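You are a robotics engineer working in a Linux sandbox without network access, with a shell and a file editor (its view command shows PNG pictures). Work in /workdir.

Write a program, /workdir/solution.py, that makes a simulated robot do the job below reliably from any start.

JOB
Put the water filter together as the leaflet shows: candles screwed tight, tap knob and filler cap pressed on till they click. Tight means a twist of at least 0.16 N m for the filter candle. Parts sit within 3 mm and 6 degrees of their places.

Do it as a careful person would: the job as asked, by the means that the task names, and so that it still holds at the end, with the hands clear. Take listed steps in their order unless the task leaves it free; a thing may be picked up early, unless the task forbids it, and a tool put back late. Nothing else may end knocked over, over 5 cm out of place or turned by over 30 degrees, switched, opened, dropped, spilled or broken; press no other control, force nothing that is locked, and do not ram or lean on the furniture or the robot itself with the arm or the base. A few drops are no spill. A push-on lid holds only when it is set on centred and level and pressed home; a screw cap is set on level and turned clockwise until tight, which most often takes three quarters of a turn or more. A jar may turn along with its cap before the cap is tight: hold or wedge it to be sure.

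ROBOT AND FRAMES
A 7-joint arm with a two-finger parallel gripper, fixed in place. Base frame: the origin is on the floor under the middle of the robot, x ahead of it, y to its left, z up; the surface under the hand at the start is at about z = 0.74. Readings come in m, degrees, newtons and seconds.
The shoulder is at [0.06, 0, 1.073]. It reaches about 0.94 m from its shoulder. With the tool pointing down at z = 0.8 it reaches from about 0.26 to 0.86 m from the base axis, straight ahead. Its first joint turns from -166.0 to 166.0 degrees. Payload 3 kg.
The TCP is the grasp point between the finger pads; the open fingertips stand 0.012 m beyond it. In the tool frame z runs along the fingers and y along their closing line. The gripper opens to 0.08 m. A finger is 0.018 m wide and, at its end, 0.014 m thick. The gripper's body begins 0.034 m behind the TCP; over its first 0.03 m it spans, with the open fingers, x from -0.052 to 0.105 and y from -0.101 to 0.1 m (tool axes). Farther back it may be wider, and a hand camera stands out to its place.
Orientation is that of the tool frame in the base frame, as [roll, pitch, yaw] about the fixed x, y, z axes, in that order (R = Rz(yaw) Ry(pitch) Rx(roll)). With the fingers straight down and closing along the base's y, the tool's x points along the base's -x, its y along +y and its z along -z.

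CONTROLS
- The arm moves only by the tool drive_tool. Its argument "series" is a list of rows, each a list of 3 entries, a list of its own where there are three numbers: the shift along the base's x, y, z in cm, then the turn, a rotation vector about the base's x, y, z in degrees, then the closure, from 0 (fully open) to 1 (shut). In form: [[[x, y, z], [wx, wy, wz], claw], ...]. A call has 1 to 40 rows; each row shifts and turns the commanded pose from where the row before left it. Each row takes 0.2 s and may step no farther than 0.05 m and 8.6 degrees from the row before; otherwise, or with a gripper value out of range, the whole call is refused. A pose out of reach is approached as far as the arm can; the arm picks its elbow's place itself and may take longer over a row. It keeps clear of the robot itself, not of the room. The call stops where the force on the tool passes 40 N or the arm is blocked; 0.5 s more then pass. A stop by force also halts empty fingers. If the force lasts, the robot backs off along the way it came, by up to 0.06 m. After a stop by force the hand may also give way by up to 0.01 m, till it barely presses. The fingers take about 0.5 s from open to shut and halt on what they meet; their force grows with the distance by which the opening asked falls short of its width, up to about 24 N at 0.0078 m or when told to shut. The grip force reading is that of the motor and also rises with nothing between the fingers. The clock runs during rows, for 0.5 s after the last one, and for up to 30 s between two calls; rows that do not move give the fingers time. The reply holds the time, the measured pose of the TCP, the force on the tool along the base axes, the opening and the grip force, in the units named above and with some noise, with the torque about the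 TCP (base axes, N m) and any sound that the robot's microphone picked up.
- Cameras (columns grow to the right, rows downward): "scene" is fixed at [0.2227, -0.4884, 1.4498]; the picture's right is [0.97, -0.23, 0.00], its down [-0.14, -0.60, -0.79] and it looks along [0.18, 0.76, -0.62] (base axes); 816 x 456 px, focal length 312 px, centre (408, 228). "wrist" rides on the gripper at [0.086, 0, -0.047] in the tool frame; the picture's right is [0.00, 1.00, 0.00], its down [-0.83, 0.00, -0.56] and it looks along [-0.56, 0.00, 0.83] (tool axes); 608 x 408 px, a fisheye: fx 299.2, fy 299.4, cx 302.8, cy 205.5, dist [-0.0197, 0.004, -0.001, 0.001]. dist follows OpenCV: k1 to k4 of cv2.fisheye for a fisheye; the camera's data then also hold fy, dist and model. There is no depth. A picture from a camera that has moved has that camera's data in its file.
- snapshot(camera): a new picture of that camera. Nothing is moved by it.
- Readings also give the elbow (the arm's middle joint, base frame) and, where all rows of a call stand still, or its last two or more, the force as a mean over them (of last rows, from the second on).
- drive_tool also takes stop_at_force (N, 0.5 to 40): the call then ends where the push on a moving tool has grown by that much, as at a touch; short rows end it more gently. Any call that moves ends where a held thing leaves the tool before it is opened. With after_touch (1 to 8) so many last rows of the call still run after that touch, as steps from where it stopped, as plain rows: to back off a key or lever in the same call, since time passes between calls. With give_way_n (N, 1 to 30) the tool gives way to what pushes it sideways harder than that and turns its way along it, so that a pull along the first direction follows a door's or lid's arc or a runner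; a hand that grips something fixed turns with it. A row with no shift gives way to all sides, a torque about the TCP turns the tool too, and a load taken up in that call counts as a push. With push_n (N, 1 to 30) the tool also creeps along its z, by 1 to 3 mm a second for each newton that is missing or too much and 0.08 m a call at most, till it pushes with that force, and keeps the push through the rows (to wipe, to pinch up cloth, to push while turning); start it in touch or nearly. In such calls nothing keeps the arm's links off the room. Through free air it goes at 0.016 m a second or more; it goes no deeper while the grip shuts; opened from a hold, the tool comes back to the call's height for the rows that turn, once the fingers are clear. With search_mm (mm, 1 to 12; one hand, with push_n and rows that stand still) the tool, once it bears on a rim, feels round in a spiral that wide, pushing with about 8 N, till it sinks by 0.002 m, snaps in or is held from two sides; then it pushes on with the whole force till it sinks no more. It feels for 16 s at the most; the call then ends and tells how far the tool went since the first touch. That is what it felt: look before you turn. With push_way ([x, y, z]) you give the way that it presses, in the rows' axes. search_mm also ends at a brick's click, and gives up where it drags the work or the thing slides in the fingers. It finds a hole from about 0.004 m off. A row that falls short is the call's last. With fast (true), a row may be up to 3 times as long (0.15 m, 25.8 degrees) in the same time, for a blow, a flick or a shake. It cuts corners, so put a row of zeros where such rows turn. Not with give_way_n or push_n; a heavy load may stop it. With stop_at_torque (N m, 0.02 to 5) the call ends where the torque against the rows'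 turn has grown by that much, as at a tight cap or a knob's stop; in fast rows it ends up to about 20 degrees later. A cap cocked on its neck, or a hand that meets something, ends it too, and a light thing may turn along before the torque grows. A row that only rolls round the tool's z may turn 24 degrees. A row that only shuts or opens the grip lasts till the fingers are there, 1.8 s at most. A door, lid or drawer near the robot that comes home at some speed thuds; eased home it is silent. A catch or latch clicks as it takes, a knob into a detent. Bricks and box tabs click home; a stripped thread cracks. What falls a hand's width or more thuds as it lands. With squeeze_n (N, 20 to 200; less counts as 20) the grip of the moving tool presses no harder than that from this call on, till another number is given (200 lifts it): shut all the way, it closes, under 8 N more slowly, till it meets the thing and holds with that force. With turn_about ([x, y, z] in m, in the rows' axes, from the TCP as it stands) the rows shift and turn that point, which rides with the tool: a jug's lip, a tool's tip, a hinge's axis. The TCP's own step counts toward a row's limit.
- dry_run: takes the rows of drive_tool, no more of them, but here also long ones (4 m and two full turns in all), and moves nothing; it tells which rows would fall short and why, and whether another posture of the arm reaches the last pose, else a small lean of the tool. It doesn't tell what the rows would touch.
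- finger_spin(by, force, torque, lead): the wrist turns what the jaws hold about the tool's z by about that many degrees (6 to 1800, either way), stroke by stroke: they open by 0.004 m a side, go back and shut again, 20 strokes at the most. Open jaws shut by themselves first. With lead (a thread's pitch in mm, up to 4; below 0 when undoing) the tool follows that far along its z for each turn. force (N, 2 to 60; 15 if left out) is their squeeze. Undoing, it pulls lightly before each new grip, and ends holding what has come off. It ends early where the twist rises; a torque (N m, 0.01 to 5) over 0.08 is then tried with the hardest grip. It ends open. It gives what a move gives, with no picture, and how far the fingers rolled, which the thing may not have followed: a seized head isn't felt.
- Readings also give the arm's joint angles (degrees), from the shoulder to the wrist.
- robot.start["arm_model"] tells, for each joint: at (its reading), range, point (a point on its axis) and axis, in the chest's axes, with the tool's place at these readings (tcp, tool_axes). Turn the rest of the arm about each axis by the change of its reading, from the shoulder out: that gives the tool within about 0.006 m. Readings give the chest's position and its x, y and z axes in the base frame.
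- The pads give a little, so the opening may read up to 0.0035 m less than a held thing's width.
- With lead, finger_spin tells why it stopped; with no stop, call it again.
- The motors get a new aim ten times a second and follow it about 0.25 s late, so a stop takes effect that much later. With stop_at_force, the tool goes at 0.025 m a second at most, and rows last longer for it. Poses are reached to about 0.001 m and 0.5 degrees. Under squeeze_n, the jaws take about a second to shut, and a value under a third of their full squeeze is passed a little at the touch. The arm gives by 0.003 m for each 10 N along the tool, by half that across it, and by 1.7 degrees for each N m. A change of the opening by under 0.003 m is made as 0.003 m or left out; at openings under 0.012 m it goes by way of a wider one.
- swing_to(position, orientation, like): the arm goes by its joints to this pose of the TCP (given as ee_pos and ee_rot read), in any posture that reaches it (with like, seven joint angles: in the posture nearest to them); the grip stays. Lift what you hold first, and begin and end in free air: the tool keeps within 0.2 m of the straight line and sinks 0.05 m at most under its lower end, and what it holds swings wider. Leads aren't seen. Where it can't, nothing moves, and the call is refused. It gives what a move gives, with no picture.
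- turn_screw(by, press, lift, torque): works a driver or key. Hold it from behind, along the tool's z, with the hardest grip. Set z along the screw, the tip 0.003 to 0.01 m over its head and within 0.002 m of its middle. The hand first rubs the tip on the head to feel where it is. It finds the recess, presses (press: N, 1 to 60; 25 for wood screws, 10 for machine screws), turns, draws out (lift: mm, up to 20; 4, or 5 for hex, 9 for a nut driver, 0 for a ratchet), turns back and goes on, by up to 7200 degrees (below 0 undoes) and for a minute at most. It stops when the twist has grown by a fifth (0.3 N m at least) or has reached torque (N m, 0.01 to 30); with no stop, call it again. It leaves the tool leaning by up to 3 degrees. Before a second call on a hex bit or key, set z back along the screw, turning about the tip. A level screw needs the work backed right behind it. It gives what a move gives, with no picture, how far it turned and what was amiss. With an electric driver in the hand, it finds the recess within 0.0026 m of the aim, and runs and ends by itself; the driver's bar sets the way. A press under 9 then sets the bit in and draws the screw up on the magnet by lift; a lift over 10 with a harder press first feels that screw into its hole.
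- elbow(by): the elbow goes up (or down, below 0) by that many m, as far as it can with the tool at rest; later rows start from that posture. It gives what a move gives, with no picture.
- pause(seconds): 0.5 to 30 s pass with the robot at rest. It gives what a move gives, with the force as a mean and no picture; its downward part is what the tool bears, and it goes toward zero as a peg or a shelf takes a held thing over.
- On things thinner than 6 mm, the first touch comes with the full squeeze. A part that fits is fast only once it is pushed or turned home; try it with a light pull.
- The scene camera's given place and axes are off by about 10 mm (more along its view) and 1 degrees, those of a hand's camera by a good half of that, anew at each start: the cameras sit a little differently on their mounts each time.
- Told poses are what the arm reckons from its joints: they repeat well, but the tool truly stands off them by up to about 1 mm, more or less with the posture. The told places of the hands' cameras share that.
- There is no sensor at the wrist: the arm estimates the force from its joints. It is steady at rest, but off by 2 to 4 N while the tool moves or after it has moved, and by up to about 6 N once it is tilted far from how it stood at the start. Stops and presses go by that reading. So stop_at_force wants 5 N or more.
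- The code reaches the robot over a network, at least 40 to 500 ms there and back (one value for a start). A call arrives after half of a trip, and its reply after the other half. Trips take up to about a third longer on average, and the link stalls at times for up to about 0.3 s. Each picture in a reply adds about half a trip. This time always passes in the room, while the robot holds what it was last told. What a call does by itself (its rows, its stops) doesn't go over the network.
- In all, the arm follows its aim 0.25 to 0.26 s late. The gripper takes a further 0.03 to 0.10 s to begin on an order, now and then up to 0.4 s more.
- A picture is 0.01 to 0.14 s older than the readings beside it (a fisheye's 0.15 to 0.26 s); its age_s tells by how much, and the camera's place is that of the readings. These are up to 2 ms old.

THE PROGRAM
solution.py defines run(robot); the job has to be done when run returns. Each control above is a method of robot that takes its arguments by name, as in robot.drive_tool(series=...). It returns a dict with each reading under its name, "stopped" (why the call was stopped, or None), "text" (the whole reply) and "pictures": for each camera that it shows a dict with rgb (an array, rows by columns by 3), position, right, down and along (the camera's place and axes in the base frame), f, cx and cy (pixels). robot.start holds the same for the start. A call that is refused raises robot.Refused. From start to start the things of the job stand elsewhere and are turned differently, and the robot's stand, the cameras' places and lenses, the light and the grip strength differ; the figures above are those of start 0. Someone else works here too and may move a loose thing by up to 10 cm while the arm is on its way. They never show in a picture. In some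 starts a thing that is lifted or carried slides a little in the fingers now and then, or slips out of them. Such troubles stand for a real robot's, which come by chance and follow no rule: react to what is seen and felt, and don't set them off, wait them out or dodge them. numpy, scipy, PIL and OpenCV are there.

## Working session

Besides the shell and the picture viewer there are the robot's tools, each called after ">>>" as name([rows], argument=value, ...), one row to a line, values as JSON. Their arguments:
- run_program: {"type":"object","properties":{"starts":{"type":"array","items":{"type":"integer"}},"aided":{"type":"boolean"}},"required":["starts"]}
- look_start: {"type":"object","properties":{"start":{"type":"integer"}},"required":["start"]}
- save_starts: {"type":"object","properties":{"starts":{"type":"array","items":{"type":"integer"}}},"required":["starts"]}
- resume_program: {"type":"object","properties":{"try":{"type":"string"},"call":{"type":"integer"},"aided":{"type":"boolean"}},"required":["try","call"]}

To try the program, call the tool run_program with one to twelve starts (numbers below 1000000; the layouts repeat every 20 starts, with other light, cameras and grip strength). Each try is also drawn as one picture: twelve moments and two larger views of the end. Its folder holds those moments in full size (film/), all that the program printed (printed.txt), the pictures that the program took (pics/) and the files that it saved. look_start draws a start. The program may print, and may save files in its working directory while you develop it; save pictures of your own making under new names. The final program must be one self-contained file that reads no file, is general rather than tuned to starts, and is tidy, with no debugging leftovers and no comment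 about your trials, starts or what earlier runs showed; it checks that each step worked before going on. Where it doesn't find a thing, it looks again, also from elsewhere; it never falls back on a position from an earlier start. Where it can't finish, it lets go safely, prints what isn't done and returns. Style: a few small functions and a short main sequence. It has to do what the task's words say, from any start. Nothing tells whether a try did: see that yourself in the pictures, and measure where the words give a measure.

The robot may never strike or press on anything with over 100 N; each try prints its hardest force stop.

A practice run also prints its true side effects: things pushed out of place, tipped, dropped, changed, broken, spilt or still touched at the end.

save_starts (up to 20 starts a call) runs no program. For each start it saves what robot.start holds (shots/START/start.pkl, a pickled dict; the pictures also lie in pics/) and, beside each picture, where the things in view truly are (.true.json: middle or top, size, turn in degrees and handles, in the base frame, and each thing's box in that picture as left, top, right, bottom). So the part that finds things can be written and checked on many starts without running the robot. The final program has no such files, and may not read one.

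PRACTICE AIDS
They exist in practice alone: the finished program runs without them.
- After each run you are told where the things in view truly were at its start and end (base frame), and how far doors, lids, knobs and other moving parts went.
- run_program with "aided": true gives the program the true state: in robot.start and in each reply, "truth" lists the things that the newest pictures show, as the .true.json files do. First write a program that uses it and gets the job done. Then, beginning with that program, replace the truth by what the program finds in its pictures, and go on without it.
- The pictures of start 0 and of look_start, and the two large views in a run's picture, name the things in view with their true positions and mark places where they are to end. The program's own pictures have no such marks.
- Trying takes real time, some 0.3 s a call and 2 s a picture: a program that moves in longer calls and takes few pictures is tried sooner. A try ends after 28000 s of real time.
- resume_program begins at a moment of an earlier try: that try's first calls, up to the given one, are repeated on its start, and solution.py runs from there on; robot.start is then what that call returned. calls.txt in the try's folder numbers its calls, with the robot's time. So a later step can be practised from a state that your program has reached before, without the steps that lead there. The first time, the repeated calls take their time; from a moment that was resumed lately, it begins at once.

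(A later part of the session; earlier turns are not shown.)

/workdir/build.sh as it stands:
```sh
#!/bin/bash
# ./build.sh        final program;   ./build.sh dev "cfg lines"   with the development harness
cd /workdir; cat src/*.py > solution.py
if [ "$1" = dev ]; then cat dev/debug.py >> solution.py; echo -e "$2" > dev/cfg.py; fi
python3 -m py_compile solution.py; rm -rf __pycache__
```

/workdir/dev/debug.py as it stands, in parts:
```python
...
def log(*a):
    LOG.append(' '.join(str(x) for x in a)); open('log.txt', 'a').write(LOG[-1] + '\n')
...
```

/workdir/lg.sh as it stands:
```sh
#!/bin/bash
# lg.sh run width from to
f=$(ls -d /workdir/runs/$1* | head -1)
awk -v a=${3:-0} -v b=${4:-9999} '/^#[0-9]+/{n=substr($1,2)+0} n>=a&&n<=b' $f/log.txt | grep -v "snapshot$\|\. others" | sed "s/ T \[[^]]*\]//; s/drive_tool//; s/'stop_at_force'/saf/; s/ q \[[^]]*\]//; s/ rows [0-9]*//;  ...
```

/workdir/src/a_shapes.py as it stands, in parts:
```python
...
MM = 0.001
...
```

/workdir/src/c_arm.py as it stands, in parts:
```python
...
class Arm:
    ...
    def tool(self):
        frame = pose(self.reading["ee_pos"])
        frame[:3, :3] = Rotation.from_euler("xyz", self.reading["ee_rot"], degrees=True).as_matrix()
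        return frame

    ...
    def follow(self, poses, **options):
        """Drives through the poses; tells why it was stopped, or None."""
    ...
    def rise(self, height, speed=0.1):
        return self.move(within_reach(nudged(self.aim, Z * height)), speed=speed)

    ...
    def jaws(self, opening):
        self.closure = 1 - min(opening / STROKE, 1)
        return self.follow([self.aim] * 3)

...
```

```bash
cd /workdir && cat src/e_job.py src/f_main.py dev/debug.py
```

```text
# ---------------------------------------------------------------- the robot at the bench

class Job:
    """The arm with its camera, what's known of the bench, and the part in the hand."""

    def __init__(self, robot):
        self.robot, self.arm = robot, Arm(robot)
        self.camera = Camera(self.arm.tool, robot.start["pictures"]["wrist"])
        self.home, self.site, self.bench = self.arm.tool, None, None
        self.held = self.hold = self.taken_from = None

    def look(self):
        return View(self.camera, self.robot.snapshot(camera="wrist")["pictures"]["wrist"], self.arm.reading)

    def boxes(self):
        """The hand and its load, as boxes in the tool frame."""
        boxes = hand_boxes(max(self.arm.opening, STROKE * (1 - self.arm.closure)))
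        if self.held:
            load = carry(self.hold, self.held.kind.cloud)
            boxes = np.vstack([boxes, [[load.min(0), load.max(0)]]])
        return boxes

    def safe_height(self):
        """The tool's height at which hand and load pass over any loose part, wherever that has been put."""
        tallest = max((thing.kind.box[1, 2] for thing in self.bench.loose if thing is not self.held), default=0)
        return self.site[2, 3] + tallest + self.boxes()[:, 1, 2].max() + 0.015

    def travel(self, goal):
        """Goes to the pose, over all that's in the way."""
        start, boxes = self.arm.aim, self.boxes()
        room = self.bench.room([self.held], start, goal)
        lowest = max(start[2, 3], goal[2, 3], self.safe_height() if norm((goal - start)[:2, 3]) > 0.015 else 0)
        for height in lowest + np.arange(0, 0.35, 0.015):
            route = [within_reach(nudged(end, Z * (height - end[2, 3]))) for end in (start, goal)]
            if all(room.clearance(tool, boxes) > 0.02 for tool in leg(*route, 0.1)):
                break
        stopped = self.arm.move(*route, within_reach(goal))
        self.arm.raise_elbow()
        return stopped

    def visit(self, tool):
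        """Goes to the pose, or as far above it as keeps the hand clear."""
        while self.bench.room([], tool).clearance(within_reach(tool), hand_boxes(STROKE)) < 0.025:
            tool = nudged(tool, Z * 0.02)
        self.travel(tool)

    def look_from(self, tool):
        self.visit(tool) if self.bench else self.arm.move(tool)
        return self.look()


# ---------------------------------------------------------------- finding what stands where

BENCH = 0.74
SURE = 0.45
SURVEY = [((-210, -40, 270), 100, 0), ((-130, -60, 250), 5, -12), ((0, -170, 290), 90, 10),
          ((140, -110, 260), 175, 0), ((230, -130, 250), 90, -12), ((220, -130, 230), 20, 12)]


def survey_poses(site, sideways=0):
    yaw = bearing(site[:3, 0])
    return [facing(carry(site, np.add(place, [sideways, 0, 0]) * MM), yaw + heading, lean) for place, heading, lean in SURVEY]


def poses_round(place):
    outward = bearing(place - SHOULDER)
    return [facing([*place[:2], BENCH + 0.19], outward + turn) @ shift(20) for turn in (-60, 30, 120)]


def find_stand(job):
    start = bearing(job.home[:3, 3] - SHOULDER)
    for ahead in start, start - 45, start + 45:
        place = SHOULDER + 0.42 * spin(Z, ahead)[:3, 0] + 0.03 * Z
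        views = [job.look_from(facing(place, ahead + turn, 10)) for turn in (-45, 0, 45)]
        area = pose([*SHOULDER[:2], BENCH], Z * (ahead - 90)) @ shift(y=550), 1.6, 0.8
        stand, found = find(STAND, views, area, [], 4 * MM)
        note("stand", stand, found)
        if found > 0.35:
            return stand
    raise Trouble("the stand isn't in sight")


def calibrate(stand, views):
    """Finds the camera's mount from where each picture alone shows the stand."""
    for span, step in (27, 3), (9, 1.5):
        rows, misses = [np.diag([0, 0, 0.1, 0, 0, 0])], [np.zeros(6)]
        for view in views:
            seen = Thing(STAND, stand.frame)
            best_of(seen, [view], [], around(seen.frame, [(axis, span, step) for axis in (X, Y, Z)]))
            fit([seen], [view], [], np.array([20, 20, 20, 0.5, 0.5, 3]), (6, 4, 3))
            weight = match(seen, [view], []) ** 2
            rows.append(weight * np.c_[np.eye(3), -view.frame[:3, :3]])
            misses.append(weight * (seen.place - stand.place))
        change = np.linalg.lstsq(np.vstack(rows), np.concatenate(misses), rcond=None)[0]
        stand.frame = nudged(stand.frame, change[:3])
        views[0].camera.mount = views[0].camera.mount @ pose(change[3:])
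        fit([stand], views, [], ON_BENCH, (6, 4, 3, 2), calibrate=True)


def survey(job):
    """Finds the stand, calibrates the camera on it, and finds every part."""
    for _ in range(3):
        job.camera.mount = job.camera.told
        stand = find_stand(job)
        views = [job.look_from(tool) for tool in survey_poses(stand.frame)]
        calibrate(stand, views)
        note("calibrated %s" % np.round([match(stand, [view], []) for view in views], 2), stand, match(stand, views, []))
        if min(match(stand, [view], []) for view in views) > 0.25:
            break
    job.site, job.bench = stand.frame, Bench([stand], [])
    missing = take_stock(job, views, PARTS)
    fit(job.bench.things, views, job.bench.things, ON_BENCH, (3, 2, 1.5, 1.5), calibrate=True)
    job.site = stand.frame
    search(job, missing)
    job.bench = Bench([stand], job.bench.loose)


def take_stock(job, views, missing):
    """Brings the bench up to date from the pictures; returns the kinds of the parts that are still missing."""
    bench, area = job.bench, (job.site @ shift(30, -20), 1.04, 0.56)
    for thing in [thing for thing in bench.loose if in_view(thing, views, bench.things)]:
        if settle(thing, views, bench.things) < SURE:
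            note("gone", thing, match(thing, views, bench.things))
            bench.loose.remove(thing)
            missing = [*missing, thing.kind]
    unseen = []
    for kind in sorted(missing, key=[STAND, *PARTS].index):
        thing, found = find(kind, views, area, bench.loose if kind is STAND else bench.things)
        note("found " + kind.name, thing, found)
        if found < SURE:
            unseen.append(kind)
        elif kind is STAND:
            bench.move_filter(thing.frame)
        else:
            bench.loose.append(thing)
    return unseen


def search(job, missing, *first_rounds):
    """Looks from one round of poses after another until no part is missing."""
    for tools in [*first_rounds, *(survey_poses(job.site, sideways) for sideways in (50, -50, 0))]:
        if missing:
            missing = take_stock(job, [job.look_from(tool) for tool in tools], missing)
    if missing:
        raise Trouble(f"no {missing[0].name} is in sight")


def find_again(job, thing):
    """Looks for a loose part, or for the filter, that isn't where it was believed to be."""
    job.arm.rise(0.075)
    job.arm.closure = 0
    if thing in job.bench.loose:
        job.bench.loose.remove(thing)
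        search(job, [thing.kind], poses_round(thing.place))
    else:
        search(job, [STAND])


# ---------------------------------------------------------------- taking a part

FREE = np.array([3, 3, 3, 4, 4, 4])
IN_GRIP = np.array([1, 0.05, 1, 1, 2, 0.1])


class Mishap(Exception):
    """A thing isn't where it was believed to be."""


def confirm(job, thing):
    """Looks whether the loose thing is still in its place, and fits it there; returns the picture."""
    view, before = job.look(), thing.frame
    others = [other for other in job.bench.things if other is not thing]
    found, rival = settle(thing, [view], others), find(thing.kind, [view], (before, 0.3, 0.3), others)[1]
    note("confirm rival %.2f" % rival, thing, found)
    if found < max(SURE, rival - 0.15):
        raise Mishap(thing)
    note("others " + " ".join("%s %.2f" % (o.kind.name.split()[-1], match(o, [view], job.bench.things)) for o in others if in_view(o, [view], job.bench.things)), None, 0)
    return view


def fit_load(thing, view, things):
    """Fits the held thing as it sits; another way of sitting between the pads wins only if it matches far better."""
    start, pinch, (x, y, z) = thing.frame, view.tool @ shift(z=8), view.tool[:3, :3].T
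    best, most = start, -1
    for moves, turns in ((), ()), ([(x, 2, 1), (z, 2, 1)], [(x, 4, 1), (y, 4, 1)]), ([(x, 12, 2), (z, 12, 2)], [(y, 24, 3)]):
        thing.frame = start
        best_of(thing, [view], things, around(start, moves, turns, pinch[:3, 3]))
        fit([thing], [view], things, IN_GRIP, about=pinch)
        found = match(thing, [view], things)
        if found > most + 0.15:
            best, most = thing.frame, found
            note("load %d %.1f px" % (len(moves) and moves[0][1], drift(thing, view, start)), thing, found)
    thing.frame = best
    return most


def track_load(job, slack=2):
    """Looks whether the held part is still there, and whether it has slid by over `slack` pixels; returns the picture."""
    thing, view, things = job.held, job.look(), job.bench.things
    kept = thing.frame = view.tool @ job.hold
    if not job.arm.holds:
        job.held = None
        raise Mishap(thing)
    if len(view.edges_of(thing, things)) > 20 and fit_load(thing, view, things) < 0.25:
        raise Mishap(thing)
    if drift(thing, view, kept) > slack:
        job.hold = inv(view.tool) @ thing.frame
    return view


def approach(job, thing, grip):
    """Brings the open fingers round the thing, which is looked at from above and again from there."""
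    hover = nudged(thing.frame @ grip.entry, Z * 0.075)
    job.travel(nudged(hover, Z * max(job.safe_height() - hover[2, 3], 0)))
    above = confirm(job, thing)
    seen = thing.frame
    for _ in range(3):
        aimed = thing.frame
        if job.arm.align(aimed @ grip.entry, 1 * MM):
            raise Mishap(thing)
        near = confirm(job, thing)
        if norm((thing.frame - seen)[:3, 3]) < 3 * MM:
            fit([thing], [above, near], job.bench.things, ON_BENCH, (2, 1.5))
            note("joint", thing, match(thing, [above, near], job.bench.things))
        if norm((thing.frame - aimed)[:3, 3]) < 1.5 * MM:
            return


def pick(job, thing, grip):
    arm = job.arm
    arm.closure = 1 - grip.opening / STROKE
    approach(job, thing, grip)
    arm.grasp(grip.squeeze)
    if not arm.holds or not -4.5 * MM < arm.opening - grip.width < 3 * MM:
        arm.jaws(grip.opening)
        raise Mishap(thing)
    miss = (inv(arm.tool) @ thing.frame @ grip.entry)[:3, 3]
    job.held, job.hold, job.taken_from = thing, pose(miss * [1, 0, 1]) @ inv(grip.tool), thing.frame
    arm.rise(0.03)
    track_load(job, slack=0)


# ---------------------------------------------------------------- putting a part in its place

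FEELS = [(0, 0), (0, 0), (1.3, 0), (-1.3, 0), (0, 1.3), (0, -1.3), (1.8, 1.8), (-1.8, -1.8), (1.8, -1.8), (-1.8, 1.8)]
TIGHT = 0.26


def carry_over(job, seat, height):
    """Brings the held part over the seat, turned as suits the hand; returns the seat turned that way."""
    goal, cost = job.bench.room([job.held], seat).best_release(job.held.kind, inv(job.hold), seat)
    job.travel(nudged(goal, Z * height))
    return goal @ job.hold


def release(job):
    job.arm.jaws(max(job.arm.opening + 0.006, 0.015))
    job.held = None
    job.arm.rise(0.05)


def set_down(job, spot):
    thing = job.held
    spot = carry_over(job, spot, 0.04)
    with contextlib.suppress(Mishap):
        track_load(job)
    job.arm.creep(nudged(spot @ inv(job.hold), -Z * 0.003), 5)
    thing.frame = spot
    release(job)


def line_up(job, step, offset):
    """Brings the held part over its base, to just above where it engages; returns the hand's pose for it seated."""
    base, things = job.bench.base(step), job.bench.things
    view, before = track_load(job), base.frame
    found = settle(base, [view], things)
    note("base", base, found)
    if found < 0.35:
        base.frame = before
        if max(match(thing, [view], things) for thing in job.bench.built) < 0.35:
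            raise Mishap(base)
    for _ in range(3):
        goal = nudged(base.frame @ step.seat @ offset @ inv(job.hold), Z * step.drop)
        job.arm.align(nudged(goal, Z * step.above), 0.4 * MM)
        hold = job.hold
        track_load(job)
        if hold is job.hold:
            break
    return goal


def insert(job, step):
    """Lowers the held part into its seat; where it comes to rest on a rim, it's lifted and tried again."""
    arm, thing = job.arm, job.held
    seat = job.bench.base(step).frame @ step.seat
    turn = pose(turn=turn_between(np.eye(4), inv(seat) @ carry_over(job, nudged(seat, Z * step.drop), step.above + 0.025)))
    for feel in FEELS:
        goal = line_up(job, step, shift(*feel) @ turn)
        arm.creep(nudged(goal, -Z * (0.001 if step.drop else 0.005)), 5)
        thing.frame = arm.tool @ job.hold
        note("in %s" % ((arm.tool - goal)[:3, 3] / MM).round(1), thing, 0)
        if (arm.tool - goal)[2, 3] < step.short:
            return
        arm.move(nudged(goal, Z * (step.above + 0.025)), speed=0.05)
    raise Trouble(f"the {step.kind.name} doesn't go into its seat")


def press(job, depth=0.02):
    """Pushes down, harder at each try, until something clicks."""
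    above = job.arm.aim
    for force in 16, 24, 32:
        if not job.arm.clicked:
            job.arm.creep(nudged(above, -Z * depth), force)
            job.arm.move(nudged(job.arm.tool, Z * 0.0005))
    if not job.arm.clicked:
        raise Trouble("no click is heard")


def press_knob(job, tank):
    """One open finger presses the knob home while the hand's body keeps the light tank from tipping."""
    tool = tank.frame @ facing(np.array([0, -47, 73]) * MM, 180)
    job.arm.closure = 0
    job.travel(nudged(tool, Z * 0.015))
    job.arm.align(tool, 0.7 * MM)
    press(job)
    job.arm.rise(0.05, 0.03)


def screw(job):
    """Turns the held candle down its stud until it takes the twist without turning on."""
    arm, top = job.arm, job.arm.tool[2, 3]
    for _ in range(6):
        arm.take(job.robot.finger_spin(by=1440, force=24, torque=TIGHT, lead=1.6))
        slips = re.search(r"at about ([\d.]+) N m", arm.reading["stopped"] or "")
        holds = float(slips[1]) > 0.2 if slips else arm.reading["stopped"] and arm.reading["fingers rolled"] < 30
        if holds and top - arm.tool[2, 3] > 3 * MM:
            return
    raise Trouble("a filter candle doesn't get tight")


def seated(job, thing, step):
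    """Whether a picture shows the part in its seat."""
    things, seat = job.bench.things, job.bench.base(step).frame @ step.seat
    for swing in 0, 40:
        job.travel(nudged(job.arm.aim, turn=Z * swing * np.sign(45 - wrist_turn(job.arm.aim)))) if swing else None
        view, thing.frame = job.look(), seat
        best_of(thing, [view], things, around(seat, [(X, 2, 1), (Y, 2, 1), (Z, 2, 1)]))
        fit([thing], [view], things, FREE)
        off = inv(seat) @ thing.frame
        note("seated %s %.1f" % ((off[:3, 3] / MM).round(1), tilt(off)), thing, match(thing, [view], things))
        if match(thing, [view], things) > 0.35 and (np.abs(off[:3, 3]) < np.array([3, 3, 4.5]) * MM).all() and tilt(off) < 4:
            thing.frame = seat @ shift(*off[:2, 3] / MM) @ spin(Z, bearing(off[:3, 0]))
            return True
    return False


def build_in(job, step):
    thing, base = job.held, job.bench.base(step)
    job.arm.clicked = False
    insert(job, step)
    if step.kind is CANDLE:
        screw(job)
    if step.kind is CAP:
        press(job)
    release(job)
    if not seated(job, thing, step):
        raise Mishap(thing)
    job.bench.loose.remove(thing)
    job.bench.built.append(thing)
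    if step.kind is KNOB:
        press_knob(job, base)


def assemble(job, step):
    """Does one step of the leaflet, first setting aside what's in the way and finding again what has moved."""
    for _ in range(12):
        try:
            thing, grip, spot = job.bench.next_move(step)
            pick(job, thing, grip)
            if spot is None:
                return build_in(job, step)
            thing.aside = True
            set_down(job, spot)
        except Mishap as mishap:
            note("MISHAP", mishap.args[0], 0)
            if job.held:
                set_down(job, job.taken_from)
            find_again(job, *mishap.args)
    raise Trouble(f"the {step.kind.name} keeps getting away")


def withdraw(job):
    """Puts back what the hand still holds, and takes the hand clear."""
    if job.held and job.arm.holds:
        job.arm.rise(0.04, 0.03)
        set_down(job, job.taken_from)
    if job.bench:
        job.arm.rise(0.05)
        job.visit(job.home)


def run(robot):
    job, steps = Job(robot), list(STEPS)
    try:
        survey(job)
        while steps:
            assemble(job, steps[0])
            steps.pop(0)
        print("The water filter is put together.")
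    except (Trouble, Mishap, robot.Refused) as trouble:
        print(f"Stopped: {trouble}. Not fitted: {', '.join(step.kind.name for step in steps)}.")
    withdraw(job)


# ======== development only
import pickle, os, time, re
CFG = {}
exec(open('/workdir/dev/cfg.py').read(), CFG)
KINDS = {k.name: k for k in [STAND, *PARTS]}
TN = {'filter stand': STAND, 'drip dish': DISH, 'drip grid': GRID, 'clear lower tank': LOWER, 'mineral cartridge': CARTRIDGE, 'blue upper tank': UPPER, 'red sealing washer': WASHER, 'filter cover': COVER, 'green filler sieve': SIEVE, 'blue tap knob': KNOB, 'filter candle': CANDLE, 'blue filler cap': CAP}
LOG = []; DEV = dict(n=0, truth=[], job=None, views=[])
def log(*a):
    LOG.append(' '.join(str(x) for x in a)); open('log.txt', 'a').write(LOG[-1] + '\n')
def note(tag, thing, m):
    if thing is None: return log('   .', tag)
    job = DEV['job']; S = job.site if job.site is not None else np.eye(4)
    L = inv(S) @ thing.frame; H = inv(job.arm.tool) @ thing.frame; e = ''
    c = [t for t in DEV['truth'] if TN.get(t['name']) is thing.kind]
    if c:
        mid = carry(thing.frame, (thing.kind.cloud.min(0) + thing.kind.cloud.max(0)) / 2)
        t = min(c, key=lambda t: norm(t['centre'] - mid)); e = 'err %s tilt %s' % (((mid - t['centre']) / MM).round(1), t['tilt'])
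    log('   .', tag, thing.kind.name.split()[-1], 'm%.2f' % m, 'S', (L[:3, 3] / MM).round(1), 'up', np.degrees(L[:2, 2]).round(1), 'yaw %.1f' % bearing(L[:3, 0]), 'H', (H[:3, 3] / MM).round(1), e)
class Spy:
    def __init__(self, robot): self._r = robot; self.start = robot.start; self.Refused = robot.Refused
    def __getattr__(self, name):
        def call(**k):
            r = getattr(self._r, name)(**k); DEV['n'] += 1
            if r.get('truth'): DEV['truth'] = r['truth']
            if name == 'snapshot':
                job = DEV['job']; p = r['pictures'][k['camera']]; DEV['v'] = DEV.get('v', 0) + 1
                pickle.dump(dict(pic=p, opening=job.arm.opening, ee_pos=job.arm.reading['ee_pos'], truth=r.get('truth'), state=dump(job)), open('v%03d.pkl' % DEV['n'], 'wb'))
                log('#%d' % DEV['n'], 'snapshot'); return r
            o = {a: b for a, b in k.items() if a != 'series'}
            extra = [l for l in r['text'].split('\n') if not re.match(r'(t|ee_pos|ee_rot|ft_force|wrist_torque|opening|finger_force|joint angles|elbow|chest|joints allow|truth)', l) and l.strip()]
            miss = ''
            if name == 'drive_tool' and 'ee_pos' in r:
                miss = 'rows %d' % len(k['series'])
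            log('#%d' % DEV['n'], name, o, miss, *(['t%.0f' % r['t'], 'p', r['ee_pos'], 'F', r['ft_force'], 'T', r['wrist_torque'], 'o%.1f' % (r['opening'] * 1000), 'q', np.round(r['joint angles']).astype(int)] if 'ee_pos' in r else []), re.sub(r'mean force: [^]]*]|; the commanded pose now[^|]*', '', '|'.join(extra)).replace('the force on the tool changed by as much as was asked', 'FORCE')[:600])
            return r
        return call
def dump(job):
    d = {k: v for k, v in vars(job).items() if k not in ('robot', 'arm', 'camera', 'bench', 'held')}
    s = dict(d=d, told=job.camera.told, mount=job.camera.mount, aim=job.arm.aim, closure=job.arm.closure, n=DEV['n'], S=DEV.get('S'))
    if job.bench:
        B = job.bench; pk = lambda L: [(t.kind.name, {k: v for k, v in vars(t).items() if k != 'kind'}) for t in L]
        s.update(built=pk(B.built), loose=pk(B.loose), B={k: v for k, v in vars(B).items() if k not in ('built', 'loose')}, held=B.loose.index(job.held) if job.held in B.loose else None)
    return s
def unpack(L):
    out = []
    for n, d in L:
        t = Thing(KINDS[n], None); vars(t).update(d if isinstance(d, dict) else dict(frame=d)); out.append(t)
    return out
def restore(robot, s):
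    job = Job.__new__(Job); job.robot = robot; job.arm = Arm.__new__(Arm); job.arm.robot = robot; job.arm.reading = robot.start; job.arm.aim = s['aim']; job.arm.closure = s['closure']; job.arm.clicked = False
    job.camera = Camera.__new__(Camera); job.camera.told = s['told']; job.camera.mount = s['mount']; vars(job).update(s['d'])
    job.bench = Bench(unpack(s['built']), unpack(s['loose'])); vars(job.bench).update(s.get('B', {})); job.held = None if s['held'] is None else job.bench.loose[s['held']]
    DEV['n'] = s['n']; DEV['S'] = s['S']
    return job
def checkpoint(job, k):
    job.arm.follow([job.arm.aim]); pickle.dump(dump(job), open('state%d.pkl' % k, 'wb')); log('=== checkpoint', k, 'call', DEV['n'], 'cpu %.0f' % time.process_time())
def run(robot):
    import traceback
    np.set_printoptions(suppress=True, linewidth=200); robot = Spy(robot)
    try:
        if CFG.get('RESUME'):
            job = DEV['job'] = restore(robot, pickle.load(open('/workdir/runs/%s/state%d.pkl' % CFG['RESUME'], 'rb'))); first = CFG['RESUME'][1]
        else:
            job = DEV['job'] = Job(robot); survey(job); first = 0
            d = inv(job.camera.told) @ job.camera.mount; log('mount', (d[:3, 3] / MM).round(2), turn_between(np.eye(4), d).round(2), 'z %.4f' % job.bench.built[0].place[2])
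        if CFG.get('TEST'):
            return exec(open(CFG['TEST']).read(), globals() | dict(job=job, robot=robot, arm=job.arm))
        for k in range(first, CFG.get('LAST', len(STEPS))):
            checkpoint(job, k)
            assemble(job, STEPS[k])
        checkpoint(job, k + 1); print('DONE')
    except Exception as e:
        log('FAILED', traceback.format_exc()); print('FAILED', repr(e))
    withdraw(job)
```

```bash
cd /workdir && sed -i "s/re.sub(r'mean force: \[^\]\]\*\]|; the commanded pose now\[^|\]\*', ''/re.sub(r'mean force: [^]]*]|; the commanded pose now[^|]*|[^|]*stops so far[^|]*', ''/" dev/debug.py && grep -n "stops so far" dev/debug.py | cut -c1-80; sed -i 's/ | grep -v "snapshot/ | sed "s,|[^|]*stops so far[^|]*,," | grep -v "snapshot/' lg.sh; ./lg.sh 022_start22 190 155 240 | head -90
```

```text
36:            log('#%d' % DEV['n'], name, o, miss, *(['t%.0f' % r['t'], 'p', r[
#155 {} t331 p [0.4711, 0.6152, 1.0051] F [-0.1, 0.8, -2.9] o36.5 
=== checkpoint 7 call 155 cpu 31
#156 {} t336 p [0.593, 0.3011, 0.8406] F [0.3, 0.6, -0.9] o51.5 
 . confirm rival 0.97 washer m0.97 S [247.8 -135. 0.] up [0. 0.] yaw -0.1 H [-2. -0.4 100.9] err [0.1 1.1 -0.3] tilt 0
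#158 {saf: 6} t342 p [0.5947, 0.3022, 0.756] F [0.2, 0.1, 0.1] o51.5 
 . confirm rival 0.86 washer m0.86 S [247.5 -134.9 0.] up [0. 0.] yaw -0.1 H [-0.3 -0.1 16.3] err [-0. 1.5 -0.3] tilt 0
 . joint washer m0.92 S [247.7 -135. 0.] up [0. 0.] yaw -0.1 H [-0.2 -0.3 16.3] err [0. 1.2 -0.3] tilt 0
#160 {} t343 p [0.5947, 0.3022, 0.756] F [-0.5, 0.2, -0.8] o26.8 | 3: the held thing left the tool; the commanded pose is now the measured one
#161 {} t345 p [0.5947, 0.3023, 0.756] F [-0.5, 0.3, -0.8] o34.7 
#162 {} t346 p [0.5947, 0.3023, 0.7559] F [-1.0, 0.1, -0.4] o30.2 
#163 {} t348 p [0.5948, 0.3022, 0.7862] F [-0.5, -0.1, -1.1] o30.2 
 . load 0 1.3 px washer m0.70 S [247.4 -134.9 30.7] up [0.1 0.8] yaw -0.3 H [-0.3 0. 15.8] err [-0. 0.6 -0.6] tilt 0
#165 {} t354 p [0.5114, 0.5717, 0.9805] F [-1.4, -0.1, -0.4] o30.2 
 . load 0 0.2 px washer m0.66 S [-2.3 -3.1 225.1] up [-0.5 0.1] yaw 47.2 H [-0.2 0. 15.7] err [-0.7 0.2 -0.2] tilt 1
 . base tank m0.79 S [-1.2 -0.2 172.] up [-0. -0.] yaw 0.7 H [0. -2.7 68.8] err [-0.9 0.5 -0.3] tilt 0
#167 {saf: 6} t357 p [0.514, 0.5735, 0.9559] F [0.1, 0.0, -0.7] o30.2 
#168 {saf: 6} t360 p [0.5142, 0.5734, 0.9555] F [-0.9, 0.4, -0.7] o30.2 
#169 {saf: 6} t362 p [0.5144, 0.5727, 0.9564] F [1.7, 0.1, -0.6] o30.2 
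 . load 0 0.2 px washer m0.67 S [-0.9 -0.3 201.] up [-0.2 0.4] yaw 48.0 H [-0.3 0.1 15.7] err [-0.8 1.2 -0.3] tilt 1
#171 {saf: 5} t364 p [0.5143, 0.5726, 0.9544] F [-0.4, -1.8, 0.8] o30.2 
 . in [0.1 -0.3 -0.6] washer m0.00 S [-0.9 -0.4 198.9] up [0. 0.1] yaw 47.5 H [-0.3 0. 15.8] err [-0.8 1.2 -0.4] tilt 1
#172 {} t366 p [0.5143, 0.5726, 0.9544] F [-0.4, -1.8, 0.6] o36.2 
#173 {} t368 p [0.5141, 0.5726, 1.004] F [0.3, -0.2, -2.2] o36.2 
 . seated [0.4 0.2 0.2] 0.3 washer m0.95 S [-0.8 -0. 176.2] up [0.3 -0.1] yaw 0.7 H [0.8 -0.6 88.1] err [-0.4 0.3 -0.1] tilt 0
#175 {} t369 p [0.5142, 0.5726, 1.004] F [0.5, -0.3, -2.1] o36.2 
=== checkpoint 8 call 175 cpu 32
#176 {} t376 p [0.6823, 0.2386, 0.84] F [-0.5, -1.7, -0.8] o51.1 
 . confirm rival 0.98 washer m0.98 S [353.8 -113.9 0.] up [0. 0.] yaw -0.1 H [24.1 -2. 97.4] err [0. 0.2 -0.3] tilt 0
#178 {saf: 6} t381 p [0.6839, 0.2386, 0.7558] F [-0.2, 0.6, 0.6] o51.1 
 . confirm rival 0.87 washer m0.85 S [352.8 -113.6 0.] up [0. 0.] yaw -0.1 H [0.1 -0.2 16.7] err [-0.5 1.1 -0.3] tilt 0
 . joint washer m0.87 S [353.6 -113.9 0.] up [0. 0.] yaw -0.1 H [0.8 -0.6 16.5] err [-0.1 0.3 -0.3] tilt 0
#180 {} t383 p [0.6838, 0.2386, 0.7558] F [-1.4, -0.6, -0.6] o30.6 
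#181 {} t385 p [0.684, 0.2387, 0.7863] F [0.9, 0.1, -3.2] o30.6 
 . load 0 2.9 px washer m0.82 S [353. -114. 31.5] up [-0.5 0.4] yaw -0.0 H [0.2 0. 15.6] err [0.4 0.8 0.2] tilt 0
#183 {} t393 p [0.1658, 0.6432, 0.7931] F [-0.2, -1.2, -0.9] o30.6 
#184 elbow {'by': 0.2} t394 p [0.1657, 0.6433, 0.7934] F [-0.9, -1.7, -2.1] o30.6 OOR: row 1
#185 {} t395 p [0.1657, 0.6432, 0.7932] F [-0.8, -1.7, -2.0] o30.6 
 . load 0 0.3 px washer m0.76 S [-300.7 -199.3 38.6] up [0. -0.1] yaw 82.7 H [0.1 0. 15.5] err [-1.6 0.1 -0.7] tilt 1
#187 {saf: 5} t399 p [0.1681, 0.644, 0.7545] F [0.2, -1.6, 0.3] o30.4  12: FORCE
#188 {} t400 p [0.1681, 0.6441, 0.7546] F [0.3, -0.4, -1.4] o36.5 
#189 {} t402 p [0.1684, 0.6445, 0.8043] F [-1.2, -0.8, -0.7] o36.5 
#190 {} t405 p [0.1649, 0.6452, 0.8409] F [1.5, 0.3, -1.5] o51.5 
 . confirm rival 0.92 washer m0.92 S [-299.3 -196.9 -0.] up [-0. -0.] yaw 83.2 H [-0.6 0.3 101.2] err [-0.8 -0.1 -0.3] tilt 0
#192 {saf: 6} t410 p [0.1647, 0.6454, 0.7564] F [-1.3, -0.3, -0.9] o51.5 
 . confirm rival 0.78 washer m0.78 S [-299.8 -197.1 -0.] up [-0. -0.] yaw 83.2 H [-0.7 0.8 16.7] err [-1.3 0. -0.3] tilt 0
 . joint washer m0.84 S [-299.5 -197. -0.] up [-0. -0.] yaw 83.2 H [-0.4 0.7 16.7] err [-1. -0.1 -0.3] tilt 0
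#194 {} t412 p [0.1645, 0.6456, 0.7564] F [-0.2, -1.0, -0.8] o26.6 | 3: the held thing left the tool; the commanded pose is now the measured one
#195 {} t414 p [0.1646, 0.6456, 0.7564] F [-0.2, -1.0, -0.7] o34.6 
#196 {} t415 p [0.1646, 0.6455, 0.7566] F [-0.2, -1.1, -0.5] o26.6 | 3: the held thing left the tool; the commanded pose is now the measured one
#197 {} t416 p [0.1646, 0.6455, 0.7567] F [-0.2, -0.9, -0.8] o34.7 
#198 {} t418 p [0.1646, 0.6455, 0.7567] F [-0.1, -1.0, -0.6] o26.6 | 3: the held thing left the tool; the commanded pose is now the measured one
#199 {} t419 p [0.1646, 0.6455, 0.7567] F [-0.2, -0.9, -0.7] o34.6 
#200 {} t420 p [0.1646, 0.6455, 0.7567] F [-0.2, -0.9, -0.6] o51.7 
 . MISHAP washer m0.00 S [-299.5 -197. -0.] up [-0. -0.] yaw 83.2 H [-0.1 0.8 17.] err [-1. -0.1 -0.3] tilt 0
#201 {} t422 p [0.1649, 0.6456, 0.832] F [0.3, 1.3, -2.2] o51.7 
#202 {} t428 p [0.1466, 0.6384, 0.9299] F [-1.7, 0.6, -0.9] o79.6 
#204 {} t433 p [0.172, 0.6271, 0.9304] F [-1.7, 0.5, -1.2] o79.6 
#206 {} t438 p [0.1834, 0.6534, 0.93] F [-0.3, -2.1, -1.5] o79.6 
 . found sealing washer washer m0.90 S [-299.5 -196.3 0.] up [0. 0.] yaw -0.0 H [-20.9 0.1 190.3] err [-0.6 0.4 -0.3] tilt 0
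#208 {} t443 p [0.1652, 0.6468, 0.8405] F [0.1, 1.2, 0.4] o51.7 
 . confirm rival 0.92 washer m0.91 S [-299.3 -196.5 0.] up [0. 0.] yaw -0.0 H [0.7 1.6 100.8] err [-0.6 0.2 -0.3] tilt 0
#210 {saf: 6} t448 p [0.1655, 0.6453, 0.7566] F [-0.3, -0.9, -0.9] o51.7 
#211 {saf: 6} t451 p [0.1652, 0.6445, 0.7564] F [-0.2, 1.1, 0.4] o51.7 
#212 {saf: 6} t453 p [0.1641, 0.645, 0.7569] F [-0.5, -0.3, -0.4] o51.7 
 . confirm rival 0.79 washer m0.79 S [-299.6 -196.9 0.] up [0. -0.] yaw -0.0 H [-0.3 0. 17.2] err [-1. 0.1 -0.3] tilt 0
 . joint washer m0.84 S [-299.4 -196.6 0.] up [0. 0.] yaw -0.0 H [-0. -0.2 17.2] err [-0.7 0.2 -0.3] tilt 0
#214 {} t455 p [0.164, 0.645, 0.7564] F [-0.1, -0.6, 0.0] o26.6 | 3: the held thing left the tool; the commanded pose is now the measured one
#215 {} t456 p [0.164, 0.645, 0.7564] F [-0.1, -0.5, -0.2] o34.6 
#216 {} t458 p [0.164, 0.645, 0.7567] F [0.5, -1.5, -0.5] o26.6 | 2: the held thing left the tool; the commanded pose is now the measured one
#217 {} t459 p [0.164, 0.645, 0.7567] F [0.4, -1.5, -1.0] o34.7 
#218 {} t460 p [0.1639, 0.645, 0.7566] F [0.3, -1.6, -0.5] o26.6 | 3: the held thing left the tool; the commanded pose is now the measured one
#219 {} t461 p [0.1639, 0.645, 0.7567] F [0.4, -1.5, -0.3] o34.6 
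#220 {} t463 p [0.1639, 0.645, 0.7567] F [0.3, -1.6, -0.4] o51.7 
 . MISHAP washer m0.00 S [-299.4 -196.6 0.] up [0. 0.] yaw -0.0 H [0.1 -0.3 17.] err [-0.7 0.2 -0.3] tilt 0
#221 {} t465 p [0.1642, 0.645, 0.832] F [-1.4, 0.7, -2.4] o51.7 
#222 {} t471 p [0.1482, 0.6394, 0.9291] F [-0.1, -0.7, -0.8] o79.6 
#224 {} t476 p [0.1735, 0.6285, 0.9292] F [-2.6, -1.9, -0.9] o79.6 
#226 {} t480 p [0.1855, 0.6541, 0.9293] F [0.5, -1.8, -1.2] o79.6 
 . found sealing washer washer m0.90 S [-299.4 -196.9 -0.] up [0. 0.] yaw -0.0 H [-22.6 1.1 189.7] err [-1. -0.1 -0.3] tilt 0
#228 {} t485 p [0.166, 0.6468, 0.8395] F [0.2, -0.9, 1.2] o51.7 
 . confirm rival 0.94 washer m0.94 S [-299.4 -197.2 -0.] up [0. 0.] yaw -0.0 H [-0. 2.4 99.8] err [-1.1 -0.3 -0.3] tilt 0
#230 {saf: 6} t491 p [0.1645, 0.6452, 0.7573] F [1.4, -0.2, -1.0] o51.7 
 . confirm rival 0.82 washer m0.82 S [-299.6 -197.4 -0.] up [-0. 0.] yaw -0.0 H [-0.5 0.9 17.6] err [-1.4 -0.2 -0.3] tilt 0
 . joint washer m0.88 S [-299.5 -197.3 0.] up [0. 0.] yaw -0.0 H [-0.3 0.9 17.6] err [-1.2 -0.3 -0.3] tilt 0
#232 {} t492 p [0.1645, 0.6451, 0.7574] F [1.3, -0.7, -1.2] o26.6 | 2: the held thing left the tool; the commanded pose is now the measured one
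#233 {} t494 p [0.1646, 0.6451, 0.7574] F [1.3, -0.7, -1.2] o34.6 
#234 {} t495 p [0.1646, 0.6451, 0.7574] F [1.3, -0.6, -1.2] o29.0 | 3: the held thing left the tool; the commanded pose is now the measured one
#235 {} t496 p [0.1647, 0.6451, 0.7574] F [1.2, -0.6, -1.1] o36.5 
#236 {} t497 p [0.1647, 0.6451, 0.7574] F [1.2, -0.7, -1.3] o26.5 | 3: the held thing left the tool; the commanded pose is now the measured one
#237 {} t498 p [0.1647, 0.6451, 0.7574] F [1.3, -0.6, -1.2] o34.6 
```

```bash
cd /workdir && cat > dev/x30.py <<'EOF'
arm.aim = arm.tool
def show(t): log('   >>', t, 'o %.1f' % (arm.opening*1000), 'ff', arm.reading['finger_force'], arm.reading['stopped'])
def wash():
    r = robot.snapshot(camera='wrist')
    c = [t for t in r['truth'] if 'washer' in t['name']]
    t = min(c, key=lambda t: norm(t['centre'] - arm.tool[:3,3])); log('   >> washer', (np.array(t['centre']) - arm.tool[:3,3]).round(4), t.get('size'), t['tilt'])
for o in (29.3, 30.0, 30.5, 28, 26):
    arm.jaws(0.0517); show('open')
    arm.jaws(o*MM); show('close %.1f' % o)
    arm.follow([arm.aim]*3); show('again')
    arm.follow([arm.aim]*3); show('again')
    wash()
    arm.rise(0.02); show('up'); wash()
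    arm.rise(-0.02); show('down')
EOF
./build.sh dev "RESUME=('022_start22',8)\nTEST='/workdir/dev/x30.py'"
```

```text
(no output)
```

>>> resume_program(try="022_start22", call=192, aided=true)

```text
start 22: the program ran to its end; ended at 464 s after 40 calls; force stops 0; side effects: wf washer is still touched; picture: runs/023_start22/film.png
truly, at the start (base frame, m): drip dish middle [0.315, 0.495, 0.747], turned -12.0 degrees; drip grid middle [0.423, 0.366, 0.749], turned -45.0 degrees; clear lower tank middle [0.205, 0.706, 0.79], turned -46.0 degrees; mineral cartridge middle [0.347, 0.616, 0.778], turned -38.0 degrees; blue upper tank middle [0.391, 0.839, 0.778], turned -19.0 degrees; red sealing washer middle [0.52, 0.37, 0.744], turned -42.0 degrees; red sealing washer middle [0.595, 0.301, 0.744], turned -45.0 degrees; red sealing washer middle [0.685, 0.242, 0.744], turned -41.0 degrees; filter cover middle [0.722, 0.431, 0.762], turned -54.0 degrees; green filler sieve middle [0.494, 0.284, 0.755], turned -60.0 degrees; blue tap knob middle [0.601, 0.152, 0.749], turned -46.0 degrees; filter candle middle [0.604, 0.374, 0.777], turned -56.0 degrees; filter candle middle [0.662, 0.324, 0.777], turned -48.0 degrees; filter candle middle [0.731, 0.274, 0.777], turned -54.0 degrees; blue filler cap middle [0.577, 0.232, 0.754], turned -39.0 degrees; filter stand middle [0.488, 0.545, 0.785], turned -45.0 degrees
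truly, at the end (base frame, m): drip dish middle [0.447, 0.503, 0.754], turned -45.0 degrees; drip grid middle [0.447, 0.504, 0.76], turned -46.0 degrees; clear lower tank middle [0.494, 0.551, 0.874], turned -45.0 degrees; mineral cartridge middle [0.516, 0.574, 0.866], turned 52.0 degrees; blue upper tank middle [0.515, 0.573, 0.95], turned -44.0 degrees; red sealing washer middle [0.166, 0.645, 0.745], turned 43.0 degrees; filter cover middle [0.722, 0.431, 0.762], turned -54.0 degrees; green filler sieve middle [0.494, 0.284, 0.755], turned -60.0 degrees; blue tap knob middle [0.447, 0.504, 0.871], turned 55.0 degrees; filter candle middle [0.604, 0.374, 0.777], turned -56.0 degrees; filter candle middle [0.662, 0.324, 0.777], turned -48.0 degrees; filter candle middle [0.731, 0.274, 0.777], turned -54.0 degrees; blue filler cap middle [0.577, 0.232, 0.754], turned -39.0 degrees; filter stand middle [0.488, 0.545, 0.785], turned -45.0 degrees
```

```bash
cd /workdir && grep ">>" runs/023_start22/log.txt | cut -c1-150
```

```text
   >> open o 51.5 ff 0.1 None
   >> close 29.3 o 26.6 ff 25.8 stopped in row 3: the held thing left the tool; the commanded pose is now the measured one
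   >> again o 30.1 ff 3.9 None
   >> again o 30.1 ff 3.9 None
   >> washer [ 0.0008 -0.0003 -0.0122] [0.032, 0.032, 0.008] 0
   >> up o 30.1 ff 3.4 None
   >> washer [ 0.0009 -0.0006 -0.0123] [0.032, 0.032, 0.008] 0
   >> down o 30.1 ff 3.9 None
   >> open o 52.0 ff 0.0 None
   >> close 30.0 o 29.5 ff 7.1 None
   >> again o 29.5 ff 7.3 None
   >> again o 29.5 ff 6.1 None
   >> washer [ 0.0006 -0.0005 -0.0122] [0.032, 0.032, 0.008] 0
   >> up o 29.5 ff 6.3 None
   >> washer [ 0.0012 -0.0005 -0.0122] [0.032, 0.032, 0.008] 0
   >> down o 29.5 ff 6.6 None
   >> open o 51.5 ff 0.0 None
   >> close 30.5 o 30.8 ff 0.9 None
   >> again o 30.8 ff 0.6 None
   >> again o 30.8 ff 0.6 None
   >> washer [ 0.0012 -0.0001 -0.0123] [0.032, 0.032, 0.008] 0
   >> up o 30.8 ff 0.9 None
   >> washer [ 0.0001 -0.0003 -0.0123] [0.032, 0.032, 0.008] 0
   >> down o 30.8 ff 0.7 None
   >> open o 51.8 ff 0.1 None
   >> close 28.0 o 29.5 ff 6.8 None
   >> again o 29.5 ff 6.4 None
   >> again o 29.5 ff 6.8 None
   >> washer [ 0.0005 -0.0005 -0.013 ] [0.032, 0.032, 0.008] 0
   >> up o 29.5 ff 6.5 None
   >> washer [ 0.0005 -0.0006 -0.0132] [0.032, 0.032, 0.008] 0
   >> down o 29.5 ff 6.4 None
   >> open o 51.5 ff 0.0 None
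   >> close 26.0 o 28.1 ff 15.6 None
   >> again o 28.1 ff 15.9 None
   >> again o 28.1 ff 15.7 None
   >> washer [ 0.0008 -0.0006 -0.0119] [0.032, 0.032, 0.008] 0
   >> up o 28.1 ff 15.6 None
   >> washer [ 0.0011 -0.0005 -0.0118] [0.032, 0.032, 0.008] 0
   >> down o 28.1 ff 15.7 None
```

```bash
cd /workdir && ./lg.sh 022_start25 170 40 100 | head -70
```

```text
#40 elbow {'by': 0.2} t104 p [0.4319, 0.3705, 0.8657] F [0.7, -0.7, -0.1] o80.0 OOR: row 1
#41 {} t105 p [0.4319, 0.3705, 0.8657] F [0.6, -0.6, -0.1] o80.0 
 . confirm rival 0.85 grid m0.85 S [83.7 -188.2 -0.] up [-0. -0.] yaw -5.3 H [6.2 0.9 126.9] err [0.3 1. -0.2] tilt 0
#43 {saf: 6} t112 p [0.4297, 0.3708, 0.765] F [-0.5, -1.5, 1.0] o80.0 
 . confirm rival 0.60 grid m0.60 S [83. -187.5 0.] up [-0. -0.] yaw -5.5 H [-11.1 0.4 27.8] err [0.3 1.9 -0.2] tilt 0
 . joint grid m0.69 S [83.7 -188. 0.] up [-0. -0.] yaw -5.2 H [-10.7 -0.3 27.8] err [0.4 1.1 -0.2] tilt 0
#45 {} t115 p [0.4297, 0.3708, 0.7649] F [-0.6, -1.4, 1.1] o71.5 
#46 {} t117 p [0.4295, 0.3709, 0.7943] F [-0.3, -0.8, 0.4] o71.5 
 . load 0 1.2 px grid m0.72 S [82.8 -188.2 29.8] up [0.8 0.1] yaw -5.1 H [-10.6 0.3 27.3] err [-0.2 0.5 -0.4] tilt 0
#48 {} t122 p [0.437, 0.4931, 0.8116] F [0.1, -1.5, 1.2] o71.5 
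 . load 0 1.0 px grid m0.43 S [0.6 -96.4 47.3] up [-0.6 -0.2] yaw 1.0 H [-10.7 0.1 27.] err [0.4 0.7 1.1] tilt 5
 . load 2 4.7 px grid m0.62 S [0.4 -98.1 45.4] up [0.2 4.7] yaw 1.0 H [-8.8 0.4 28.6] err [-0.3 0.1 -0.8] tilt 5
 . load 12 26.1 px grid m0.91 S [0.9 -95.5 34.7] up [-0.8 22.7] yaw 0.6 H [-9.7 -0. 39.6] err [3.9 3.8 -12.2] tilt 5
 . base dish m0.61 S [-0.5 -96.1 7.] up [-0. 0.] yaw 0.3 H [-4.6 1.8 66.9] err [-0.1 0.6 -0.7] tilt 0
#50 {saf: 6} t126 p [0.426, 0.4842, 0.7913] F [-0.5, -2.3, -1.0] o71.5 
#51 {saf: 6} t128 p [0.4263, 0.4831, 0.7917] F [1.1, -2.1, 0.3] o71.5 
#52 {saf: 6} t131 p [0.4261, 0.4838, 0.791] F [1.6, -2.0, -0.2] o71.5 
 . load 0 0.3 px grid m0.92 S [-0.6 -96.3 23.6] up [-0. -0.3] yaw 0.4 H [-9.4 0. 39.4] err [6.6 6.5 -8.6] tilt 19
#54 {saf: 5} t134 p [0.4264, 0.4843, 0.7877] F [0.8, -2.9, -0.2] o71.5  4: FORCE
 . in [0.2 0.5 9.7] grid m0.00 S [-0.7 -95.5 20.3] up [0. -0.3] yaw 0.4 H [-9.7 -0.1 39.6] err [7.2 7.2 -7.9] tilt 19
#55 {} t136 p [0.4261, 0.4833, 0.8161] F [1.2, -1.6, -1.7] o71.5 
 . load 0 0.1 px grid m0.95 S [-0.3 -96.4 48.7] up [0. -0.3] yaw 0.4 H [-9.6 0. 39.6] err [6.8 7.2 -8.5] tilt 19
 . base dish m0.52 S [-2.9 -94.7 7.] up [0. 0.] yaw -0.9 H [11.4 2.9 75.6] err [-0.8 3.3 -0.7] tilt 0
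#57 {saf: 6} t140 p [0.4248, 0.4874, 0.7909] F [1.5, -1.8, 0.8] o71.5 
#58 {saf: 6} t143 p [0.4252, 0.4865, 0.7905] F [1.5, -3.0, -0.1] o71.5 
#59 {saf: 6} t146 p [0.4254, 0.487, 0.7908] F [0.8, -1.9, -0.2] o71.5 
 . load 0 0.2 px grid m0.92 S [-2.7 -94.8 23.1] up [-0. 0.2] yaw -0.9 H [-9.4 -0. 39.5] err [7.3 6.1 -8.1] tilt 18
#61 {saf: 5} t148 p [0.4254, 0.4874, 0.7878] F [0.6, 0.1, -0.3] o71.5  3: FORCE
 . in [0.4 0.4 9.8] grid m0.00 S [-2.8 -94.2 20.2] up [-0.1 0.1] yaw -1.1 H [-9.7 -0.1 39.6] err [7.6 6.7 -8.] tilt 19
#62 {} t150 p [0.4248, 0.4864, 0.8153] F [0.9, -2.0, -2.0] o71.5 
 . load 0 0.1 px grid m0.95 S [-2.6 -95.3 47.7] up [-0. 0.] yaw -1.0 H [-9.6 0. 39.6] err [6.9 6.7 -8.5] tilt 19
 . base dish m0.50 S [-0.9 -94.9 7.] up [0. -0.] yaw -0.9 H [11.7 -1.5 74.2] err [0.5 1.7 -0.7] tilt 0
#64 {saf: 6} t154 p [0.4277, 0.4848, 0.7917] F [1.1, -2.4, -1.1] o71.5 
#65 {saf: 6} t157 p [0.4271, 0.4845, 0.7911] F [0.5, -2.2, -0.8] o71.5 
 . load 0 0.1 px grid m0.94 S [0.3 -95.1 23.5] up [-0. 0.1] yaw -1.0 H [-9.6 0. 39.6] err [7.2 6.8 -8.7] tilt 19
#67 {saf: 5} t159 p [0.4276, 0.485, 0.7876] F [1.0, -2.9, 0.3] o71.5  4: FORCE
 . in [0.3 0.6 9.6] grid m0.00 S [0.3 -94.3 20.] up [0. 0.1] yaw -1.0 H [-9.7 -0.1 39.6] err [7.8 7.3 -8.2] tilt 19
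#68 {} t161 p [0.4268, 0.4842, 0.8161] F [0.1, -2.6, -1.7] o71.5 
 . load 0 0.1 px grid m0.95 S [0.3 -95.4 48.5] up [-0. 0.1] yaw -1.0 H [-9.7 0. 39.6] err [7. 6.5 -8.7] tilt 19
 . base dish m0.52 S [-0.9 -94.6 7.] up [0. -0.] yaw -0.8 H [11.7 1.6 75.1] err [0.7 2. -0.7] tilt 0
#70 {saf: 6} t165 p [0.4259, 0.4863, 0.7906] F [1.0, -1.0, -0.9] o71.5 
#71 {saf: 6} t168 p [0.4257, 0.4861, 0.7911] F [1.0, -1.2, -0.8] o71.5 
#72 {saf: 6} t171 p [0.426, 0.4868, 0.7906] F [2.2, -1.2, -0.4] o71.5 
#73 {saf: 6} t174 p [0.4253, 0.486, 0.7921] F [0.9, -1.6, 0.4] o71.5 
#74 {saf: 6} t176 p [0.4261, 0.4864, 0.7909] F [1.0, -1.4, -0.3] o71.5 
#75 {saf: 6} t179 p [0.4252, 0.4871, 0.7908] F [0.5, -4.5, -0.5] o71.5 
#76 {saf: 6} t182 p [0.426, 0.4865, 0.7913] F [1.0, -2.8, 0.1] o71.5 
 . load 0 0.1 px grid m0.95 S [-2. -94.4 23.7] up [0.1 -0.1] yaw -0.8 H [-9.6 -0. 39.6] err [7.1 6.9 -8.5] tilt 19
#78 {saf: 5} t184 p [0.4258, 0.4866, 0.7878] F [-0.6, -1.5, 0.1] o71.5  3: FORCE
 . in [0.2 0.1 9.8] grid m0.00 S [-2.2 -94.4 20.3] up [0.1 0.] yaw -0.8 H [-9.7 -0.1 39.6] err [6.9 7. -8.] tilt 19
#79 {} t187 p [0.4249, 0.4859, 0.8158] F [0.9, -2.3, -2.1] o71.5 
 . load 0 0.1 px grid m0.95 S [-2.2 -95.7 48.1] up [-0.3 0.2] yaw -0.8 H [-9.6 0. 39.6] err [7. 7.2 -8.1] tilt 18
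 . base dish m0.52 S [-1. -94.8 7.] up [0. -0.] yaw -1.3 H [11.6 -0.7 74.9] err [0.4 1.9 -0.7] tilt 0
#81 {saf: 6} t190 p [0.4279, 0.4866, 0.791] F [0.6, -1.7, 0.4] o71.5 
#82 {saf: 6} t193 p [0.4274, 0.4862, 0.7915] F [1.5, -1.0, -1.0] o71.5 
#83 {saf: 6} t196 p [0.4271, 0.4872, 0.7909] F [0.1, -1.5, -0.7] o71.5 
#84 {saf: 6} t199 p [0.4269, 0.4859, 0.7912] F [0.3, -2.8, 0.1] o71.5 
#85 {saf: 6} t202 p [0.4272, 0.4872, 0.7911] F [2.3, -2.0, -1.2] o71.5 
#86 {saf: 6} t205 p [0.4275, 0.4861, 0.7908] F [0.8, -2.2, 0.3] o71.5 
#87 {saf: 6} t208 p [0.4271, 0.4863, 0.791] F [1.1, -2.9, -1.3] o71.5 
 . load 0 0.1 px grid m0.94 S [-0.8 -93.8 23.4] up [0.1 -0.] yaw -1.3 H [-9.5 -0. 39.6] err [7.3 6.5 -8.8] tilt 19
#89 {saf: 5} t210 p [0.4266, 0.4868, 0.7876] F [1.8, -1.0, -1.6] o71.5  3: FORCE
 . in [-0.5 0.2 9.6] grid m0.00 S [-1.5 -93.7 20.1] up [0.1 0.] yaw -1.4 H [-9.7 -0.1 39.6] err [6.9 7. -8.2] tilt 19
#90 {} t212 p [0.4274, 0.486, 0.8161] F [0.5, -2.8, -1.6] o71.5 
 . load 0 0.1 px grid m0.95 S [-0.4 -94. 48.2] up [0. 0.6] yaw -1.3 H [-9.7 -0. 39.6] err [7.5 7.1 -8.] tilt 18
 . base dish m0.53 S [-1.2 -96.1 7.] up [0. -0.] yaw -0.7 H [13.7 0.9 73.6] err [0.5 1.1 -0.7] tilt 0
#92 {saf: 6} t216 p [0.4244, 0.4839, 0.7907] F [0.6, -0.3, 0.0] o71.5 
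 . load 0 0.3 px grid m0.92 S [-1.2 -97.6 23.3] up [-0.1 -0.4] yaw -0.8 H [-9.3 -0. 39.4] err [7.3 7.1 -8.9] tilt 19
#94 {saf: 5} t218 p [0.4244, 0.484, 0.7877] F [0.9, -2.6, 2.0] o71.5  3: FORCE
 . in [-0. 0.2 9.7] grid m0.00 S [-1.2 -97. 20.4] up [-0.2 -0.4] yaw -0.9 H [-9.7 -0.1 39.6] err [7.7 6.5 -8.8] tilt 19
```

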